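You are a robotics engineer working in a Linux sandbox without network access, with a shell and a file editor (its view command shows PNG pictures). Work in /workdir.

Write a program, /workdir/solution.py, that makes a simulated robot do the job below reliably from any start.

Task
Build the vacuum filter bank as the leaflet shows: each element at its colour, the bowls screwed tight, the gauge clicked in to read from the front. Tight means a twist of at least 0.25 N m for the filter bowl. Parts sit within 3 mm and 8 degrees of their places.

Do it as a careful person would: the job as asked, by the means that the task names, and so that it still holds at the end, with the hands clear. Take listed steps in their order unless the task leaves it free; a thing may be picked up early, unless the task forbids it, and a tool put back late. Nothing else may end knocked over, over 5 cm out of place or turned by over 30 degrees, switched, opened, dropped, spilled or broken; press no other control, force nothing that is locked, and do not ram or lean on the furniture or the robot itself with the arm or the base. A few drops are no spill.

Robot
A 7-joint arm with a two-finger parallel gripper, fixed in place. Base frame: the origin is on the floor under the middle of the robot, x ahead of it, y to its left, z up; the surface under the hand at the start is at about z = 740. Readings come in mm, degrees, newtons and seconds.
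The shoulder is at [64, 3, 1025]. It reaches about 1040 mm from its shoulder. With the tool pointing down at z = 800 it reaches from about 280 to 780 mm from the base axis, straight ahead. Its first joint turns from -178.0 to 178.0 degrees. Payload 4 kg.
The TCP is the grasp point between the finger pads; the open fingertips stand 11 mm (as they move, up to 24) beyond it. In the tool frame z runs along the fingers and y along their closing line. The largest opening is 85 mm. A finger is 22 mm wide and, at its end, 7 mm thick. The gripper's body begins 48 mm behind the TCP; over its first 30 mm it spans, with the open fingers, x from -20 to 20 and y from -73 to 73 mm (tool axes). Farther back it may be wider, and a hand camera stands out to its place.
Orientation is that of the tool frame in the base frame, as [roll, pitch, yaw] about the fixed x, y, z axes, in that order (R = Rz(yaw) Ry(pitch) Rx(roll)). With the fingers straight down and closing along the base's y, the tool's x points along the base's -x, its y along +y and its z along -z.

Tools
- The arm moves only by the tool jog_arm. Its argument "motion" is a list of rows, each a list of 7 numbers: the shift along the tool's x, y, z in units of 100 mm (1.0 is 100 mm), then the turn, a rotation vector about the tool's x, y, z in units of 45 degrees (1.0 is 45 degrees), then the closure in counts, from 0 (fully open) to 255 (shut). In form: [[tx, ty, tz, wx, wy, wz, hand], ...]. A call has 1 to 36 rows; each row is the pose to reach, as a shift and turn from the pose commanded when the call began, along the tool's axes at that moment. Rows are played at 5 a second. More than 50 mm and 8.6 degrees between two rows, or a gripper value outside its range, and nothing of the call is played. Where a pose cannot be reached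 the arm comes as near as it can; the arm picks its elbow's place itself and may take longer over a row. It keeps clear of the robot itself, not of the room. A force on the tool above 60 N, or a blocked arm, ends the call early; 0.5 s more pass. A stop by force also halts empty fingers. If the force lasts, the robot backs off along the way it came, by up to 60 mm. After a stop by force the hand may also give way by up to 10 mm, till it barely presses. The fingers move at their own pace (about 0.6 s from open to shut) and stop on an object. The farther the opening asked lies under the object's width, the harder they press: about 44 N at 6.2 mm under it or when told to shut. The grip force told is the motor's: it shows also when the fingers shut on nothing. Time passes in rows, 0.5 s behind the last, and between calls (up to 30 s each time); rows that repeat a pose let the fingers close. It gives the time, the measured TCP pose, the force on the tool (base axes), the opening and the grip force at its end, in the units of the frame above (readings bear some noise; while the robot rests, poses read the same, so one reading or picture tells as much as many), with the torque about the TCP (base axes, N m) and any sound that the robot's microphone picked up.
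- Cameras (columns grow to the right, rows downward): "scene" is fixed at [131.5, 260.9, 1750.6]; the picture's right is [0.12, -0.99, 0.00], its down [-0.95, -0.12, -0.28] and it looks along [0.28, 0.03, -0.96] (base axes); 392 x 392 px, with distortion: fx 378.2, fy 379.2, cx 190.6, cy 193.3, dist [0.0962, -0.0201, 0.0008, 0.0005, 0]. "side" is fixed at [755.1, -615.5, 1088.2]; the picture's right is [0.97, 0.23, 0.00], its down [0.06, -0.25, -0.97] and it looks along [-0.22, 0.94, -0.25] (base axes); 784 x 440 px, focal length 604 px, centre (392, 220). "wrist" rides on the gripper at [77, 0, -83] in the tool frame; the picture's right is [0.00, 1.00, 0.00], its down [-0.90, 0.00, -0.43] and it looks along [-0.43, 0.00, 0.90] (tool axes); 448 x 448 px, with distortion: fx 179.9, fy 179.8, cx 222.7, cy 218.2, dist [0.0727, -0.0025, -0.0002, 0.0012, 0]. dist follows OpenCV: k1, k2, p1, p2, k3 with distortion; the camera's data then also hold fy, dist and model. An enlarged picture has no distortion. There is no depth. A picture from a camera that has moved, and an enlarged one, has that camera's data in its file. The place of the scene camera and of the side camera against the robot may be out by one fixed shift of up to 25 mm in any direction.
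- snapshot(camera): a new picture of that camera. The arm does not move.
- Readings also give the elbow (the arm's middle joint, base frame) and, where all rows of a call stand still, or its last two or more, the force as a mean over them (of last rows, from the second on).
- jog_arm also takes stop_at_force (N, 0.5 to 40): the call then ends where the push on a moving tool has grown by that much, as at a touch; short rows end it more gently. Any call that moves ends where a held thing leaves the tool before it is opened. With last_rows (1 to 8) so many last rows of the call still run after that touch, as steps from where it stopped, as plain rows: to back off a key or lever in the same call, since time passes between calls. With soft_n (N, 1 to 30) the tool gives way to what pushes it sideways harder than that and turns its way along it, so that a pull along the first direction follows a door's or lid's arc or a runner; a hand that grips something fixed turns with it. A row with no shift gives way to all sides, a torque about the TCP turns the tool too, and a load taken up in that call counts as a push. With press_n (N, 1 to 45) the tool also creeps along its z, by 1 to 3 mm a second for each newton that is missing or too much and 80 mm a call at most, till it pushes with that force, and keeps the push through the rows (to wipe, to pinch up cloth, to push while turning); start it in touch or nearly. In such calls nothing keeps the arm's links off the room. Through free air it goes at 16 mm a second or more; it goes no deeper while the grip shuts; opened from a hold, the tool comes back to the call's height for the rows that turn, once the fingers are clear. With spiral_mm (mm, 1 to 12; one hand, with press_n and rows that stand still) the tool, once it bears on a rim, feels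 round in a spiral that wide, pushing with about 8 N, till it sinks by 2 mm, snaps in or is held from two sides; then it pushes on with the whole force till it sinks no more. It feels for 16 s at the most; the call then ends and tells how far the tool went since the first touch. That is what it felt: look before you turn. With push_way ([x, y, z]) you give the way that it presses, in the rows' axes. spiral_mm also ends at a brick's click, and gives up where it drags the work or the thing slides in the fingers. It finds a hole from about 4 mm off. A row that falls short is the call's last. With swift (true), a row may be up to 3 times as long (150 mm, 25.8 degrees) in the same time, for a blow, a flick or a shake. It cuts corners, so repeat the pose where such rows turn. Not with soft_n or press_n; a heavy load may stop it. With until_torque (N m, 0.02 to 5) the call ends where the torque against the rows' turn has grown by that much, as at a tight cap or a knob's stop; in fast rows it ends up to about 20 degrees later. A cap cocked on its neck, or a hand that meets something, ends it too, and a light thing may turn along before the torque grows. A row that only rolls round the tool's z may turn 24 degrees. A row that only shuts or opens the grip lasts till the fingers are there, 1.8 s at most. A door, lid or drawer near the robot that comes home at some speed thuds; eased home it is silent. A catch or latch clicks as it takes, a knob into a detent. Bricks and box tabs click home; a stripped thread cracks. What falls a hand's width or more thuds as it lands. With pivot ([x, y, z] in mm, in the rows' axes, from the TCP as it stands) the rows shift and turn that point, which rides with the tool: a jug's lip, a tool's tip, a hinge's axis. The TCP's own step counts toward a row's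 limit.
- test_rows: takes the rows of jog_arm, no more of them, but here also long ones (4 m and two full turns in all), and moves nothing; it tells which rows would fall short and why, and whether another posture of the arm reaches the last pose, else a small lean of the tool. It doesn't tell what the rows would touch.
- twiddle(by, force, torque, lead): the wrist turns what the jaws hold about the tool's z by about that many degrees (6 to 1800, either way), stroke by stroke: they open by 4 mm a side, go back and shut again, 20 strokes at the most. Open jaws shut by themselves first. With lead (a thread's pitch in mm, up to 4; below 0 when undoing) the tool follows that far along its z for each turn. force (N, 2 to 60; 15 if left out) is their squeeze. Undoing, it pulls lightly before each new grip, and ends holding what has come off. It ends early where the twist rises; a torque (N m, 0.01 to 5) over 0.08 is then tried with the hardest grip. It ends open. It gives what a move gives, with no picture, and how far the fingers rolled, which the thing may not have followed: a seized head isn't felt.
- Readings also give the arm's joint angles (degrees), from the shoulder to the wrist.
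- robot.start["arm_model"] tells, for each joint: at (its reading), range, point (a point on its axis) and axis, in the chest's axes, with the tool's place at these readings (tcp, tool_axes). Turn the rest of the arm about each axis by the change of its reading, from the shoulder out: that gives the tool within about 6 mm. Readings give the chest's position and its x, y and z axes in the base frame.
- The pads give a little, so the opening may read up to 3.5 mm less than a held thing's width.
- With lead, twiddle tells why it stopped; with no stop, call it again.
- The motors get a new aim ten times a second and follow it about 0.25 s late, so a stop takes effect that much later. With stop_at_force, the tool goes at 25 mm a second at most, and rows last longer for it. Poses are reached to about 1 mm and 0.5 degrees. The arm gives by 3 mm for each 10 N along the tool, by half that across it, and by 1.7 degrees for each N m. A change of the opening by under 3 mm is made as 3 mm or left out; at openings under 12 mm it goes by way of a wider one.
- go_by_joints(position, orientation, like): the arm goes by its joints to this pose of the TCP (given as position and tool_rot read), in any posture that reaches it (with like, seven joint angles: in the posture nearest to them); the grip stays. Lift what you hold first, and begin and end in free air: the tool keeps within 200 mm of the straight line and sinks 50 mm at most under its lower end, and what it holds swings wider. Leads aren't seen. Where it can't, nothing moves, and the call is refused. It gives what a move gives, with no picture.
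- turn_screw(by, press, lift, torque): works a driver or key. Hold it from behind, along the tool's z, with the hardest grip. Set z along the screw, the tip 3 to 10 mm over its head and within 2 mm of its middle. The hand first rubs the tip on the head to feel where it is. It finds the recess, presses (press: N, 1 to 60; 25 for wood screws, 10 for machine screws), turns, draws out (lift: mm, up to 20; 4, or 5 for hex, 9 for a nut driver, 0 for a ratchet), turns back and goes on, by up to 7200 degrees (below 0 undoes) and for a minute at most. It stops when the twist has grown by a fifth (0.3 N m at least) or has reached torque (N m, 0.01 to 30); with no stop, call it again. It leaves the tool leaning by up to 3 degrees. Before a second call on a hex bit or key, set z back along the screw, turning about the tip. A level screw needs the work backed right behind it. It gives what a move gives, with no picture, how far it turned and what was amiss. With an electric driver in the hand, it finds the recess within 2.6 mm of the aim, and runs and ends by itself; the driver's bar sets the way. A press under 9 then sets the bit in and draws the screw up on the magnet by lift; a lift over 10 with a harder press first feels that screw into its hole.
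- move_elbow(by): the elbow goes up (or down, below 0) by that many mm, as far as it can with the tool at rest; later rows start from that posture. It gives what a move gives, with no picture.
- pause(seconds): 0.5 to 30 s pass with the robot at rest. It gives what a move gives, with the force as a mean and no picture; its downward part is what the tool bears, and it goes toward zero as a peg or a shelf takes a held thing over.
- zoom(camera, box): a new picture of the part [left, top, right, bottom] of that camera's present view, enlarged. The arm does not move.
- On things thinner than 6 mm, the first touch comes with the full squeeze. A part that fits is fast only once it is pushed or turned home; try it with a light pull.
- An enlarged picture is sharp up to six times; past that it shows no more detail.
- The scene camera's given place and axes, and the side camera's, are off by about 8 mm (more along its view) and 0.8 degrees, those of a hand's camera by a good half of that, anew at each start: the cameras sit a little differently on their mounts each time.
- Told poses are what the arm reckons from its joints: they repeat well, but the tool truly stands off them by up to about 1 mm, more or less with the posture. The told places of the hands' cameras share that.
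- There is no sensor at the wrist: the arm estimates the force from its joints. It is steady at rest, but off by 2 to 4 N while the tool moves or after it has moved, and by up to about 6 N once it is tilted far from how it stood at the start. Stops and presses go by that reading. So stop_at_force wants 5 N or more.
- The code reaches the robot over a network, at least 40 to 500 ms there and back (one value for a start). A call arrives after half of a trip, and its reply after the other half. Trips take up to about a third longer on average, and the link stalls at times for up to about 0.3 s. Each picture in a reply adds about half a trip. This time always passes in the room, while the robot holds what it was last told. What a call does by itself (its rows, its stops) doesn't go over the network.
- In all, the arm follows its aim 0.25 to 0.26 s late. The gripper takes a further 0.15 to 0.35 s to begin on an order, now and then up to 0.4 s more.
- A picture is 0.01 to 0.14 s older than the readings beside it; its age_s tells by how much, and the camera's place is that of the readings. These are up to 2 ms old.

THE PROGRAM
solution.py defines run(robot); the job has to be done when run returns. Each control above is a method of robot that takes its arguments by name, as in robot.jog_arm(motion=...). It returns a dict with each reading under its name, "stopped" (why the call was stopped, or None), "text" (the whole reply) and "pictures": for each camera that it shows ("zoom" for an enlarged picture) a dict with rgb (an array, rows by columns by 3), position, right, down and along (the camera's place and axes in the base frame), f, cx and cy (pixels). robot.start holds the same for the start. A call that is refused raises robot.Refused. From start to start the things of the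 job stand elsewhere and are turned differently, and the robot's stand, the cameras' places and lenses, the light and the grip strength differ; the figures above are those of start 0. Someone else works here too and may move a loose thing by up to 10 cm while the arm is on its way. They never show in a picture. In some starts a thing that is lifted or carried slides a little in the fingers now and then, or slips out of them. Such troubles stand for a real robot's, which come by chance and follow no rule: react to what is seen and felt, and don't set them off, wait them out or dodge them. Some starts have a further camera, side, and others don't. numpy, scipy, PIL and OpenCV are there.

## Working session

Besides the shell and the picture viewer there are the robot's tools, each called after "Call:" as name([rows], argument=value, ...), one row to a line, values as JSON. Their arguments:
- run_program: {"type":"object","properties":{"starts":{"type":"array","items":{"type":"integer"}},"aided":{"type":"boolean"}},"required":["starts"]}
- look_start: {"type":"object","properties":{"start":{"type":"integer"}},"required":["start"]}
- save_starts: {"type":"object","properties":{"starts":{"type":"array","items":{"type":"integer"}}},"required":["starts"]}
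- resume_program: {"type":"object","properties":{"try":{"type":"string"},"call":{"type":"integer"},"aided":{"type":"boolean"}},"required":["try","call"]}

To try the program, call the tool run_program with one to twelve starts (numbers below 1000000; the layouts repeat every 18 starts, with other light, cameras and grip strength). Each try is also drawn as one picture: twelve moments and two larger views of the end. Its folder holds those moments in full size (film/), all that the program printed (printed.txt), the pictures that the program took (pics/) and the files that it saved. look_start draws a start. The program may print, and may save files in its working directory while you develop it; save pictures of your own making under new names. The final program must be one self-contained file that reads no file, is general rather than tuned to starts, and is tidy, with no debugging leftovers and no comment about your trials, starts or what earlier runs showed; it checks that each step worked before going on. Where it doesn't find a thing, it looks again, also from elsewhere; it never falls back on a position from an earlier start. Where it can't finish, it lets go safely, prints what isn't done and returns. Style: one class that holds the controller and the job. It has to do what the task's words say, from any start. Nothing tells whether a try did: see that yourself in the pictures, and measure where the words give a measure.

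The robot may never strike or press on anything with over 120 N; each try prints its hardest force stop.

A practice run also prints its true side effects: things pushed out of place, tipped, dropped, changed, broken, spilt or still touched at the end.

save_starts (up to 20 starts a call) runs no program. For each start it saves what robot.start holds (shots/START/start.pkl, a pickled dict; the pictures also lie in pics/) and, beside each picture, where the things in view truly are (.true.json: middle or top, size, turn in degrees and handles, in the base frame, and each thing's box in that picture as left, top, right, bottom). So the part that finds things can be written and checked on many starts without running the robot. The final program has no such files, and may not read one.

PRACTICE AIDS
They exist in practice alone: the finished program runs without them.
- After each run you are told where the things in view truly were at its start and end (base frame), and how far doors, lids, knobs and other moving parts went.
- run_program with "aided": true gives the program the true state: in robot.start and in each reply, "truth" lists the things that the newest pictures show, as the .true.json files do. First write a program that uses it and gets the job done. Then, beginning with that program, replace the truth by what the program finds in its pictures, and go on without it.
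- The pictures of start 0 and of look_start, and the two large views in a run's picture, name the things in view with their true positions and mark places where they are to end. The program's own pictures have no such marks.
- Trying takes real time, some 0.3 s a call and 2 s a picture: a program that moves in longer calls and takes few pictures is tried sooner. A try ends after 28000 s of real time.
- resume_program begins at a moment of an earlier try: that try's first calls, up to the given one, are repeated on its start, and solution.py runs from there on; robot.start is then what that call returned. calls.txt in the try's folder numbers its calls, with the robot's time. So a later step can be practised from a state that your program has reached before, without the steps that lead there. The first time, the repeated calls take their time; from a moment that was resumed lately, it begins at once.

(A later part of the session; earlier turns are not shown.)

```bash
cd /workdir && wc -l src/*.py && cat devlog.py devrun.py ed.py off.py t2.py
```

```text
   57 src/10_geom.py
   54 src/20_cam.py
  261 src/30_edges.py
   41 src/40_models.py
   64 src/45_parts.py
  181 src/50_find.py
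  158 src/60_arm.py
   65 src/65_grip.py
  182 src/70_job.py
  154 src/75_scene.py
  174 src/80_handle.py
  233 src/85_fit.py
  134 src/90_run.py
 1758 total
import pickle, time, traceback
def P(T): return '%s %s'%(np.round(T[:3,3],1).tolist(), np.round(twist_of(T)[1],1).tolist())
class Budget(BaseException): pass
LOG=None
BUDGET=2300
F=FilterBankBuilder
class Dev(F):
    troubles=0; qlimit=55
    def __init__(self,robot):
        self.shots=[]; self.tag="start"; self.cks=[]; super().__init__(Counting(robot))
    def say(self,*a):
        global LOG
        LOG=LOG or open('log.txt','w'); print('[%4.0f c%d #%d]'%(self.reply['time'],self.robot.n,len(self.shots)-1),*a,file=LOG,flush=True)
    def view_of(self,pic):
        v=super().view_of(pic); v.n=len(self.shots); q=dict(pic); q['rgb']=cv2.imencode('.png',np.asarray(pic['rgb'],np.uint8))[1]
        self.shots.append(dict(pic=q,told=self.tool@inverse(self.jaws),mount=self.mount,seat=self.camera_seat,width=self.width,tag=self.tag,manifold=self.manifold,boards=list(self.boards),parts=[(p.kind.name,p.pose,p.placed) for p in self.parts],held=self.held and (self.held.kind.name,self.held.in_hand))); return v
    def note(self,reply):
        r=super().note(reply)
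        extra=[l for l in reply['text'].split('\n') if l.split(':')[0] not in ('time','position','tool_rot','force','ft_torque','gripper_width','gripper_force','joint angles','elbow','chest position','chest axes','mean force',"joints allow a turn about the tool's z of",'truth')]
        if (r or extra) and reply['time']>0: self.say('   !',reply['position'],'F',reply['force'],'w',reply['gripper_width'],(' | '.join(extra) or r).replace('the force on the tool changed by as much as was asked','TOUCH').replace("; the commanded pose now lies on the row's line, as far along as the tool got",'')[:260])
        if reply['time']>BUDGET: raise Budget()
        return r
    def move(self,*way,**k):
        try: super().move(*way,**k)
        finally:
            q=np.array(self.reply['joint angles']); s=stance(self.arm,self.tool)
            if abs(wrap(q[0]-s[0]))>self.qlimit: self.say('   q',q.round().astype(int).tolist(),s.round().astype(int).tolist())
    def unfold(self):
        self.say('unfold'); super().unfold()
    def calibrate_camera(self):
        self.tag='cal'; super().calibrate_camera(); self.say('seat',P(self.camera_seat),'manifold',P(self.manifold))
    def locate_leaflet(self):
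        self.tag='leaf'; super().locate_leaflet(); self.say('leaflet',[(T[:2,3].round(),round(heading(T[:3,0]))) for _,T in self.leaflet])
    def survey(self,kinds,*a):
        self.tag='survey'; super().survey(kinds,*a); self.say('survey: boards',[(s is RING_STANDS,T[:2,3].round()) for s,T in self.fittings],'lacking',[self.lacking(k) for k in KINDS])
    def examine(self,kind,middle):
        self.tag='examine'; p=super().examine(kind,middle); self.tag='survey'
        self.say('examine',kind.name,middle.round(),'->',p and (middle_of(kind,p.pose).round(1).tolist(),'tilt',round(angle_between(p.pose[:3,2],UP),1),round(float(p.support),2),p.station,p.dial_read and round(heading(p.pose[:3,0]),1)))
        return p
    def dump(self):
        pickle.dump(dict(shots=self.shots,seat=self.camera_seat,manifold=self.manifold,told_mount=self.mount@inverse(self.camera_seat),labels=self.labels,boards=self.boards,leaflet=self.leaflet,fittings=self.fittings),open('shots.pkl','wb'))
    def plan_grip(self,part,seat):
        t=time.process_time(); g=super().plan_grip(part,seat); self.say('grip',part.kind.name,'at',part.pose[:3,3].round(),'stance',stance(self.arm,part.pose@g.pose).round().astype(int).tolist(),'lean',g.lean,'w',g.width,g.direct,'%.1fs'%(time.process_time()-t)); return g
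    def confirm(self,part,view):
        self.shots[-1]['tag']='confirm'; T=part.pose
        try: super().confirm(part,view)
        finally: self.say('confirm',round(edge_support(part.kind.shape,part.pose,view,self.blockers(part)(view),.5),2),(middle_of(part.kind,part.pose)-middle_of(part.kind,T)).round(1).tolist())
    def check_hold(self,view):
        self.shots[-1]['tag']='hold'; T=self.held.in_hand; s=super().check_hold(view); N=self.held.in_hand; self.shots[-1]['hold']=(self.held.kind.name,N)
        self.say('hold',round(s,2),'foot moved',(N[:3,3]-T[:3,3]).round(2).tolist(),'y',middle_of(self.held.kind,N)[1].round(2),'swing',twist_of(N@inverse(T))[1].round(1).tolist(),'w',self.width,self.reply['gripper_force']); return s
    def note_hold(self,part,grip):
        T=inverse(self.tool)@part.pose; super().note_hold(part,grip); self.shots[-1]['tag']='ref'; self.shots[-1]['hold']=(part.kind.name,part.in_hand); self.say('ref moved',(middle_of(part.kind,part.in_hand)-middle_of(part.kind,T)).round(2).tolist(),'w',self.width,self.reply['gripper_force'])
    def track_manifold(self,view):
        T=self.manifold; s=super().track_manifold(view); self.say('track',round(s,2),P(inverse(T)@self.manifold)); return s
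    def calibrate_jaws(self):
        self.tag='jaws'; super().calibrate_jaws(); self.say('jaws',self.jaws[1,3].round(2))
    def state(self,tag):
        r=self.reply; self.say(tag,'p',r['position'],'rot',r['tool_rot'],'F',r['force'],'T',r['ft_torque'],'w',r['gripper_width'],r['gripper_force'],'q',np.round(r['joint angles']).astype(int).tolist())
    def measure(self,part,view):
        kind, blockers = part.kind, self.in_view(view, but=part) + [(MANIFOLD, self.manifold)] * (part.kind is RING)
        home=self.manifold@seat_of(kind,part.station); T=super().measure(part,view)
        if self.shots[-1]['tag']!='hold': self.shots[-1]['tag']='measure'
        Q=T if T is not None else fit(kind.shape, home, [view], (0.3, 0.3, 3, 2, 2, 0.01), (1.5, 1, 0.7, 0.5), lambda _: blockers)
        self.say('measure',kind.name,part.station,T is not None,round(edge_support(kind.shape,Q,view,blockers,.5),2),P(inverse(home)@Q)); return T
    def lower(self,tool):
        n=self.robot.n
        try: super().lower(tool)
        finally: self.say('lower',self.held and self.held.kind.name,'calls',self.robot.n-n,'at',(inverse(tool)@self.tool)[:3,3].round(1).tolist())
    def twist(self,bowl,by,step):
        t0=self.reply['ft_torque'][2]; r=super().twist(bowl,by,step); self.state('twist by %.0f step %.0f -> %.1f %s T0 %.2f'%(by,step,r[0],r[1],t0)); return r
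    def screw_down(self,bowl):
        r=super().screw_down(bowl); self.say('screwed',r); return r
    def set_down(self):
        self.say('set_down',self.held.kind.name); return super().set_down()
    def install(self,kind,station):
        self.say('== install',kind.name,station); super().install(kind,station)
    def persist(self,step,*a):
        name=getattr(step,'__name__','')
        if name=='install' and a[0].name not in self.cks: self.cks.append(a[0].name); checkpoint(self,a[0].name)
        def logged(*a):
            try: step(*a)
            except (RuntimeError,self.robot.Refused) as e: self.say('!! TROUBLE in',name,':',str(e)[:200]); self.troubles+=1; raise
        return super().persist(logged,*a)
CONST={id(v):k for k,v in dict(RING=RING,TUBE=TUBE,ELEMENT=ELEMENT,BOWL=BOWL,GAUGE=GAUGE,MANIFOLD=MANIFOLD,BOARD=BOARD,RING_STANDS=RING_STANDS,GAUGE_BLOCK=GAUGE_BLOCK,LEAFLET=LEAFLET,TABLE=TABLE,COLUMN=COLUMN).items()}
class Pk(pickle.Pickler):
    def persistent_id(self,o): return CONST.get(id(o))
class Upk(pickle.Unpickler):
    def persistent_load(self,k): return globals()[k]
class Counting:
    def __init__(self,robot,n=0): self.r=robot; self.n=n; self.start=robot.start; self.Refused=robot.Refused
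    def __getattr__(self,k):
        def f(**a):
            self.n+=1; return getattr(self.r,k)(**a)
        return f
def checkpoint(d,tag=''):
    Pk(open('ck_%d.pkl'%d.robot.n,'wb')).dump({k:v for k,v in vars(d).items() if k not in ('robot','shots')}); d.say('checkpoint',d.robot.n,tag)
def restore(robot,run,n):
    d=Dev.__new__(Dev); vars(d).update(Upk(open('/workdir/runs/%s/ck_%d.pkl'%(run,n),'rb')).load()); d.robot=Counting(robot,n); d.shots=[]
    return d
def run(robot):
    import builtins
    cv2.setNumThreads(1)
    t=time.process_time(); real=builtins.print
    d=restore(robot,*RESUME) if RESUME else Dev(robot)
    globals()['print']=lambda *a,**k: real(*a,**k) if k else d.say('print:',*a)
    undone='cut'
    try:
        if RESUME:
            keep=Dev.persist; skip=[6]
            def persist(self,step,*a):
                if skip[0]: skip[0]-=1; return True
                return keep(self,step,*a)
            Dev.persist=persist
        undone=[(k.name,s) for k,s in d.build()]; d.finish()
    except Budget: pass
    except Exception: real(traceback.format_exc()[-700:])
    import resource
    real('UNDONE',undone,len(d.open_seats()),'troubles',d.troubles,'cpu %.0f'%(time.process_time()-t),'MB',resource.getrusage(resource.RUSAGE_SELF).ru_maxrss//1024)
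    d.dump()
RESUME=None
def sub(f,a,b):
    f='/workdir/'+(f if '/' in f or f.endswith('.py') else __import__('glob').glob('/workdir/src/%s_*.py'%f)[0][9:])
    s=open(f).read(); assert s.count(a)==1,(f,s.count(a),a); open(f,'w').write(s.replace(a,b))
def method(f,name,new):
    import re,glob
    f=glob.glob('/workdir/src/%s_*.py'%f)[0]; s=open(f).read()
    m=re.search(r'^( *)def %s\(.*?\n(?=\n*\1(?:def |# -----|@)|\n*[^ \n]|\n*\Z)'%name,s,re.S|re.M); assert m,name
    open(f,'w').write(s[:m.start()]+new.lstrip('\n')+s[m.end():])
import sys,os
os.system('cd /workdir; python3 - <<X\nimport glob\nopen("/tmp/off_all.py","w").write("".join(open(f).read() for f in sorted(glob.glob("/workdir/src/[0-9]*.py")))+"\\n\\n"+open("/workdir/devlog.py").read())\nX')
exec(compile(open('/tmp/off_all.py').read(),'/tmp/off_all.py','exec'))
class NoRobot: start={}; Refused=Exception
def ck(run,n): return restore(NoRobot(),run,n)
exec(open('/workdir/dev.py').read())
KN={k.name:k for k in (RING,TUBE,ELEMENT,BOWL,GAUGE)}
def load(R):
    if not R.startswith('runs'): R=glob.glob('/workdir/runs/'+R)[-1]
    D=pickle.load(open(R+'/shots.pkl','rb')); V=[]
    for s in D['shots']:
        if np.ndim(s['pic']['rgb'])<3: s['pic']['rgb']=cv2.imdecode(s['pic']['rgb'],1)
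        v=make_view(s['pic'],told_camera(s['pic'])@D['seat']); v.told=told_camera(s['pic']); v.tag=s['tag']; v.tool=v.told@inverse(D['told_mount']); v.hand=(hand_shape(s['width']),v.tool); v.shot=s; V.append(v)
    return D,V
_load=load
def load(R):
    D,V=_load(R)
    D['fittings']=[(RING_STANDS if len(s.cylinders)>2 else GAUGE_BLOCK,T) for s,T in D.get('fittings',[])]
    return D,V
```

```bash
cd /workdir && cat src/10_geom.py src/20_cam.py src/30_edges.py
```

```text
import collections
import functools
import itertools
import math
from types import SimpleNamespace as Record

import cv2
import numpy as np
from scipy.spatial.transform import Rotation

UP = np.array([0.0, 0.0, 1.0])


# ---------------------------------------------------------------- poses (4 x 4, mm)

def unit(v):
    return v / np.maximum(np.linalg.norm(v, axis=-1, keepdims=True), 1e-12)


def pose(rotation=np.eye(3), position=(0.0, 0.0, 0.0)):
    T = np.eye(4)
    T[:3, :3], T[:3, 3] = rotation, position
    return T


def inverse(T):
    return pose(T[:3, :3].T, -T[:3, :3].T @ T[:3, 3])


def apply(T, points):
    return np.asarray(points, float) @ T[:3, :3].T + T[:3, 3]


def shift(x=0.0, y=0.0, z=0.0):
    return pose(position=(x, y, z))


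def turn(x=0.0, y=0.0, z=0.0):
    """Rotation by a rotation vector in degrees."""
    return pose(cv2.Rodrigues(np.radians([x, y, z]).astype(float))[0])


def twist_of(T):
    """Shift (mm) and rotation vector (degrees) of a pose."""
    return T[:3, 3].copy(), Rotation.from_matrix(T[:3, :3]).as_rotvec(degrees=True)


def angle_between(a, b):
    return math.degrees(math.acos(np.clip(unit(a) @ unit(b), -1.0, 1.0)))


def heading(v):
    return math.degrees(math.atan2(v[1], v[0]))


def wrap(degrees):
    return (degrees + 180.0) % 360.0 - 180.0


# ---------------------------------------------------------------- cameras

def told_camera(picture):
    """Pose of a picture's camera as told: x right, y down, z along the view."""
    u, _, vt = np.linalg.svd(np.array([picture["right"], picture["down"], picture["along"]], float).T)
    return pose(u @ vt, picture["position"])


def make_view(picture, camera):
    """A picture, freed of distortion, with its lens data, its camera's pose and its colour gradients."""
    rgb = np.asarray(picture["rgb"], np.float32)
    focal = np.array([picture["f"], picture.get("fy", picture["f"])], float)
    centre = np.array([picture["cx"], picture["cy"]], float) - 0.5
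    shown = np.ones(rgb.shape[:2], np.float32)
    if "dist" in picture:
        lens = np.array([[focal[0], 0, centre[0]], [0, focal[1], centre[1]], [0, 0, 1]])
        maps = cv2.initUndistortRectifyMap(lens, np.array(picture["dist"], float), None, lens,
                                           rgb.shape[1::-1], cv2.CV_32FC1)
        rgb = cv2.remap(rgb, *maps, cv2.INTER_LINEAR, borderMode=cv2.BORDER_REPLICATE)
        shown = cv2.remap(shown, *maps, cv2.INTER_NEAREST)
    tone = cv2.GaussianBlur(np.sqrt(rgb + 4.0), (0, 0), 0.8)
    gx, gy = (cv2.Scharr(tone, cv2.CV_32F, dx, 1 - dx, scale=1 / 32) for dx in (1, 0))
    grain = float(np.percentile(np.sqrt((gx ** 2 + gy ** 2).sum(2)), 35))
    return Record(rgb=rgb, open=shown, gx=gx, gy=gy, faint=max(0.06, 2.2 * grain), camera=camera,
                  size=np.array(rgb.shape[1::-1]), focal=focal, centre=centre)


def project(view, points, camera=None):
    """Pixels of base-frame points; points behind the camera land far outside."""
    camera = view.camera if camera is None else camera
    v = (np.asarray(points, float) - camera[:3, 3]) @ camera[:3, :3]
    return view.centre + view.focal * v[..., :2] / np.maximum(v[..., 2:], 1e-3)


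def on_level(view, pixels, z):
    """Where the rays of pixels meet the level plane at height z."""
    flat = (np.asarray(pixels, float) - view.centre) / view.focal
    rays = np.concatenate([flat, np.ones_like(flat[..., :1])], -1) @ view.camera[:3, :3].T
    return view.camera[:3, 3] + rays * (z - view.camera[2, 3]) / np.minimum(rays[..., 2:], -0.02)


def inside(view, pixels, margin=2.0):
    return np.all((pixels >= margin) & (pixels <= view.size - 1 - margin), axis=-1)


def sample(image, pixels):
    """Bilinear samples of an image at an array of pixels."""
    flat = np.clip(pixels, -1e4, 1e4).reshape(1, -1, 2).astype(np.float32)
    parts = [cv2.remap(image, flat[:, k:k + 30000], None, cv2.INTER_LINEAR, borderMode=cv2.BORDER_REPLICATE)[0]
             for k in range(0, flat.shape[1], 30000)]
    values = np.concatenate(parts) if parts else np.zeros((0,) + image.shape[2:], image.dtype)
    return values.reshape(pixels.shape[:-1] + image.shape[2:])


# ---------------------------------------------------------------- shapes and their edges

def circle_points(x, y, radius, z, count):
    a = np.linspace(0, 2 * np.pi, count, endpoint=False) + 0.03
    return np.stack([x + radius * np.cos(a), y + radius * np.sin(a), np.full_like(a, z)], 1)


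def rectangle(x0, x1, y0, y1, z):
    corners = [(x0, y0, z), (x1, y0, z), (x1, y1, z), (x0, y1, z)]
    return list(zip(corners, corners[1:] + corners[:1]))


def make_shape(cylinders=(), circles=(), boxes=(), lines=(), glass=(), dome=None, bore=0.0):
    """A rigid shape, by what shows in pictures.

    cylinders and glass (which hides nothing): (x, y, radius, bottom, top), upright.
    circles: (x, y, radius, z).  boxes: (low corner, high corner).  lines: (from, to).
    dome: a rounded shoulder round the z axis (radius, z and size of the rounding).
    bore: the radius of a hole along the z axis that can be seen through.
    """
    points, tangents = [np.zeros((0, 3))], [np.zeros((0, 3))]
    for x, y, r, z in circles:
        points.append(circle_points(x, y, r, z, 24 if r < 7.3 else 36 if r < 14 else 56))
        tangents.append(np.cross(UP, points[-1] - (x, y, z)) / r)
    for start, end in lines:
        start, end = np.array(start, float), np.array(end, float)
        length = np.linalg.norm(end - start)
        f = np.linspace(0.08, 0.92, 6 if length < 32 else 14 if length < 130 else 30)[:, None]
        points.append(start + f * (end - start))
        tangents.append(np.tile(unit(end - start), (len(f), 1)))
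    cylinders, glass = (np.array(c, float).reshape(-1, 5) for c in (cylinders, glass))
    boxes = np.array(boxes, float).reshape(-1, 2, 3)
    corners = np.concatenate([boxes.reshape(-1, 3)] + [[(x - r, y - r, bottom), (x + r, y + r, top)]
                                                       for x, y, r, bottom, top in (*cylinders, *glass)])
    return Record(points=np.concatenate(points), tangents=np.concatenate(tangents), cylinders=cylinders, glass=glass,
                  boxes=boxes, dome=dome, bore=bore, bounds=np.array([corners.min(0), corners.max(0)]))


def hidden_by(shape, points, eye, grow=-0.3):
    """Which points have the shape between them and the eye (all in the shape's frame)."""
    ray = eye - points
    ray = np.where(np.abs(ray) < 1e-9, 1e-9, ray)
    hidden = np.zeros(len(points), bool)
    for x, y, r, bottom, top in shape.cylinders:
        a, b = (bottom - grow - points[:, 2]) / ray[:, 2], (top + grow - points[:, 2]) / ray[:, 2]
        enter, leave = np.maximum(np.minimum(a, b), 0.0), np.minimum(np.maximum(a, b), 1.0)
        flat = points[:, :2] - (x, y)
        nearest = -(flat * ray[:, :2]).sum(1) / (ray[:, :2] ** 2).sum(1)
        passed = np.stack([np.minimum(np.maximum(nearest, enter), leave), enter, leave])
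        radii = np.linalg.norm(flat + passed[..., None] * ray[:, :2], axis=2)
        hidden |= (enter < leave) & (radii[0] < r + grow) & (radii.max(0) > shape.bore - grow)
    for low, high in shape.boxes:
        a, b = (low - grow - points) / ray, (high + grow - points) / ray
        hidden |= np.maximum(np.minimum(a, b).max(1), 0.0) < np.minimum(np.maximum(a, b).min(1), 1.0)
    return hidden


def outline(shape, eye):
    """The shape's edge points and tangents, with its silhouettes, and which of them the eye sees."""
    points, tangents = [shape.points], [shape.tangents]
    for x, y, r, bottom, top in np.concatenate([shape.cylinders, shape.glass]):
        if top - bottom < 8.5:
            continue
        to_eye = eye[:2] - (x, y)
        distance = np.linalg.norm(to_eye)
        z = np.linspace(bottom + 1.5, top - 1.5, 5 if top - bottom < 25 else 14)
        for side in (-1, 1):
            a = math.atan2(to_eye[1], to_eye[0]) + side * math.acos(min(1.0, r / max(distance, 1e-6)))
            reach = r if distance > r + 0.1 * abs(eye[2]) else 0.0
            points.append(np.stack([np.full_like(z, x + reach * math.cos(a)),
                                    np.full_like(z, y + reach * math.sin(a)), z], 1))
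            tangents.append(np.tile(UP if reach else 0 * UP, (len(z), 1)))
    if shape.dome:
        r, z, size = shape.dome
        out = circle_points(0, 0, 1, 0, 56)
        to_eye = eye - (r + size / 2) * out - (z + size / 2) * UP
        slope = np.arctan(-(to_eye * out).sum(1) / np.where(to_eye[:, 2] == 0, 1e-9, to_eye[:, 2]))[:, None]
        points.append((r + size * np.cos(slope)) * out + (z + size * np.sin(slope)) * UP)
        tangents.append(np.cross(UP, out) * (slope > 0))
    points, tangents = np.concatenate(points), np.concatenate(tangents)
    return points, tangents, tangents.any(1) & ~hidden_by(shape, points, eye)


def unhidden(view, points, blockers):
    """Which base-frame points lie in the picture with none of the blockers (shape, pose) before them."""
    pixels = project(view, points)
    seen = inside(view, pixels) & (sample(view.open, pixels) > 0.5)
    for shape, T in blockers:
        back = inverse(T)
        seen[seen] = ~hidden_by(shape, apply(back, points[seen]), apply(back, view.camera[:3, 3]), grow=0.3)
    return seen


def visible_edges(shape, T, view, blockers=()):
    """Base-frame points and tangents of a placed shape's edges that show in a view, and their share."""
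    points, tangents, seen = outline(shape, apply(inverse(T), view.camera[:3, 3]))
    points, tangents = apply(T, points[seen]), tangents[seen] @ T[:3, :3].T
    seen = unhidden(view, points, blockers)
    return points[seen], tangents[seen], seen.mean() if len(seen) else 0.0


def pixels_per_mm(view, points):
    return view.focal[0] / np.linalg.norm(points - view.camera[:3, 3], axis=-1)


def edge_normals(view, points, tangents):
    """Pixels of base-frame edge points and the edges' normals in the picture."""
    pixels = project(view, points)
    along = unit(project(view, points + 0.2 * tangents) - pixels)
    return pixels, np.stack([-along[:, 1], along[:, 0]], 1)


def nearest_edges(view, pixels, normals, reach):
    """Search along each normal, up to reach pixels, for an edge that runs the same way.

    Gives the offsets of the edges found and a weight for each, from 0 to 1.
    """
    steps = np.arange(-math.ceil(reach) - 1, math.ceil(reach) + 1.1, 0.5)
    along = np.stack([normals[:, 1], -normals[:, 0]], 1)
    grid = (pixels[:, None, None] + steps[None, :, None, None] * normals[:, None, None]
            + np.array([-1.5, 0.0, 1.5])[None, None, :, None] * along[:, None, None])
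    gx, gy = sample(view.gx, grid).mean(2), sample(view.gy, grid).mean(2)
    across = np.linalg.norm(gx * normals[:, None, :1] + gy * normals[:, None, 1:], axis=2)
    askew = np.linalg.norm(gx * along[:, None, :1] + gy * along[:, None, 1:], axis=2)
    left, mid, right = across[:, :-2], across[:, 1:-1], across[:, 2:]
    quality = mid ** 2 / (mid ** 2 + 8 * askew[:, 1:-1] ** 2 + view.faint ** 2)
    merit = np.where((mid >= left) & (mid > right), quality * mid ** 0.3, 0.0)
    merit *= np.exp(-0.5 * (steps[1:-1] / (0.7 * reach)) ** 2)
    at = np.arange(len(pixels)), merit.argmax(1)
    bend = np.minimum(left[at] - 2 * mid[at] + right[at], -1e-6)
    offsets = steps[1:-1][at[1]] + 0.25 * np.clip((left[at] - right[at]) / bend, -1, 1)
    return offsets, np.where(merit[at] > 0, quality[at], 0.0)


def match_edges(shape, T, view, blockers, reach):
    """Pair a placed shape's edge points with edges of the picture up to reach mm away."""
    points, tangents, share = visible_edges(shape, T, view, blockers)
    if len(points) < 4:
        return None
    pixels, normals = edge_normals(view, points, tangents)
    scale = pixels_per_mm(view, points)
    offsets, weights = nearest_edges(view, pixels, normals, float(np.clip(reach * scale.mean(), 2.0, 40.0)))
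    return Record(view=view, points=points, normals=normals, found=pixels + offsets[:, None] * normals,
                  offsets=offsets, weights=weights, scale=scale, share=share)


def misfit(match, points, camera=None):
    """Distances (mm) of points from the picture's edges that they were paired with."""
    return ((project(match.view, points, camera) - match.found) * match.normals).sum(1) / match.scale


def robust_step(residuals, weights, spread, offset, width):
    """One robust Gauss-Newton step for residuals(step), with a prior of that spread on offset + step."""
    r = residuals(np.zeros(len(spread)))
    J = np.stack([(residuals(step) - r) / 0.01 for step in 0.01 * np.eye(len(spread))], 1)
    prior, step = 1.0 / np.square(spread), np.zeros(len(spread))
    for soft in (2.0 * width, width, width):
        w = weights / (1 + ((r + J @ step) / soft) ** 2) / max(0.6, width) ** 2
        step = -np.linalg.solve(J.T @ (J * w[:, None]) + np.diag(prior), J.T @ (w * r) + prior * offset)
    return step


def fit(shape, T, views, spread, reaches, blockers=lambda view: (), pivot=(0.0, 0.0, 0.0)):
    """Move a pose till the shape's edges lie on those of the views.

    spread: how far it may be off, as x, y, z (mm) and turns about these axes (degrees) through pivot.
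    """
    middle = apply(T, pivot)

    def mover(v):
        return shift(*(middle + v[:3])) @ turn(*v[3:]) @ shift(*-middle)

    state = np.zeros(6)
    for reach in reaches:
        matches = [match_edges(shape, mover(state) @ T, view, blockers(view), reach) for view in views]
        matches = [match for match in matches if match]
        if not matches:
            break
        undo = inverse(mover(state))

        def residuals(step):
            change = mover(state + step) @ undo
            return np.concatenate([misfit(match, apply(change, match.points)) for match in matches])

        width = max(0.3 * reach, 0.4 / matches[0].scale.mean())
        state = state + robust_step(residuals, np.concatenate([m.weights for m in matches]), spread, state, width)
    return mover(state) @ T


def edge_support(shape, T, view, blockers=(), tolerance=0.6):
    """How well the picture bears out a placed shape's edges, from 0 to 1.

    Edges of every direction have to be there, and a good share of the shape has to be in view.
    """
    match = match_edges(shape, T, view, blockers, 1.5 * tolerance)
    if match is None:
        return 0.0
    borne = match.weights * np.exp(-0.5 * (match.offsets / np.maximum(tolerance * match.scale, 1.1)) ** 2)
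    by_direction = np.linalg.solve(match.normals.T @ match.normals + np.eye(2), (match.normals.T * borne) @ match.normals)
    return float((borne.mean() + np.linalg.eigvals(by_direction).real.min()) / 2 * min(1.0, match.share / 0.6))


def blanked(view, things):
    """A copy of a view in which placed shapes show no edges."""
    free = view.open.copy()
    for shape, T in things:
        pieces = [np.array(list(itertools.product(*box.T))) for box in shape.boxes]
        pieces += [np.concatenate([circle_points(x, y, r, z, 16) for z in (bottom, top)])
                   for x, y, r, bottom, top in (*shape.cylinders, *shape.glass)]
        for points in (apply(T, piece) for piece in pieces):
            hull = cv2.convexHull(np.clip(project(view, points), -4000, 4000).round().astype(np.int32))
            cv2.fillConvexPoly(free, hull, 0.0)
            cv2.polylines(free, [hull], True, 0.0, int(min(3 + 2 * pixels_per_mm(view, points[0]), 15)))
    return Record(**{**vars(view), "open": free, "gx": view.gx * free[..., None], "gy": view.gy * free[..., None]})


def direction_map(view, blur):
    """Per pixel, the direction of the edge there as a unit vector of the doubled angle; nil where flat."""
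    xx, yy, xy = ((a * b).sum(2) for a, b in ((view.gx, view.gx), (view.gy, view.gy), (view.gx, view.gy)))
    field = np.dstack([xx - yy, 2 * xy]) / (xx + yy + (1.5 * view.faint) ** 2)[..., None]
    field = cv2.GaussianBlur(field, (0, 0), blur)
    return np.pad((field[..., 0] + 1j * field[..., 1]).astype(np.complex64), 1)


def search(shape, attitudes, places, view, field, count, apart):
    """Try the shape in each attitude (a pose) at each place; gives the best poses that are apart."""
    if not len(places):
        return []
    eye, axes = view.camera[:3, 3], view.camera[:3, :3]
    cell = 0.22 * np.linalg.norm(places.mean(0) - eye)
    cells = np.unique(np.floor((places[:, :2] - places[:, :2].min(0)) / cell), axis=0, return_inverse=True)[1].ravel()
    scores = np.zeros((len(attitudes), len(places)), np.float32)
    for members in (np.flatnonzero(cells == k) for k in range(cells.max() + 1)):
        middle = places[members].mean(0)
        moves = ((places[members] - middle) @ axes).astype(np.float32)[:, None]
        for k, attitude in enumerate(attitudes):
            T = shift(*middle) @ attitude
            points, tangents, seen = outline(shape, apply(inverse(T), eye))
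            chosen = np.flatnonzero(seen)[::1 + seen.sum() // 100]
            points = apply(T, points[chosen])
            normals = edge_normals(view, points, tangents[chosen] @ T[:3, :3].T)[1]
            v = ((points - eye) @ axes).astype(np.float32) + moves
            depth = np.maximum(v[..., 2], 1.0)
            column, row = (np.clip(v[..., i] / depth * float(view.focal[i]) + float(view.centre[i] + 1.5),
                                   0, int(view.size[i]) + 1).astype(np.int32) for i in (0, 1))
            wanted = ((normals[:, 0] - 1j * normals[:, 1]) ** 2).astype(np.complex64)
            main = (wanted * wanted.sum().conjugate()).real > 0
            halves = np.stack([wanted * half / max(half.sum(), 8) for half in (main, ~main)], 1).astype(np.complex64)
            borne = (field.take(row * field.shape[1] + column) @ halves).real
            scores[k, members] = borne.mean(1) + borne.min(1)
    found, turns = [], np.array([a[:3, :3] for a in attitudes])
    for _ in range(count):
        k, at = np.unravel_index(scores.argmax(), scores.shape)
        if scores[k, at] <= 0:
            break
        found.append((float(scores[k, at]), shift(*places[at]) @ attitudes[k]))
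        alike = np.einsum("nij,ij->n", turns, turns[k]) > 1 + 2 * math.cos(math.radians(35))
        scores[np.ix_(alike, np.linalg.norm(places - places[at], axis=1) < apart)] = 0
    return found
```

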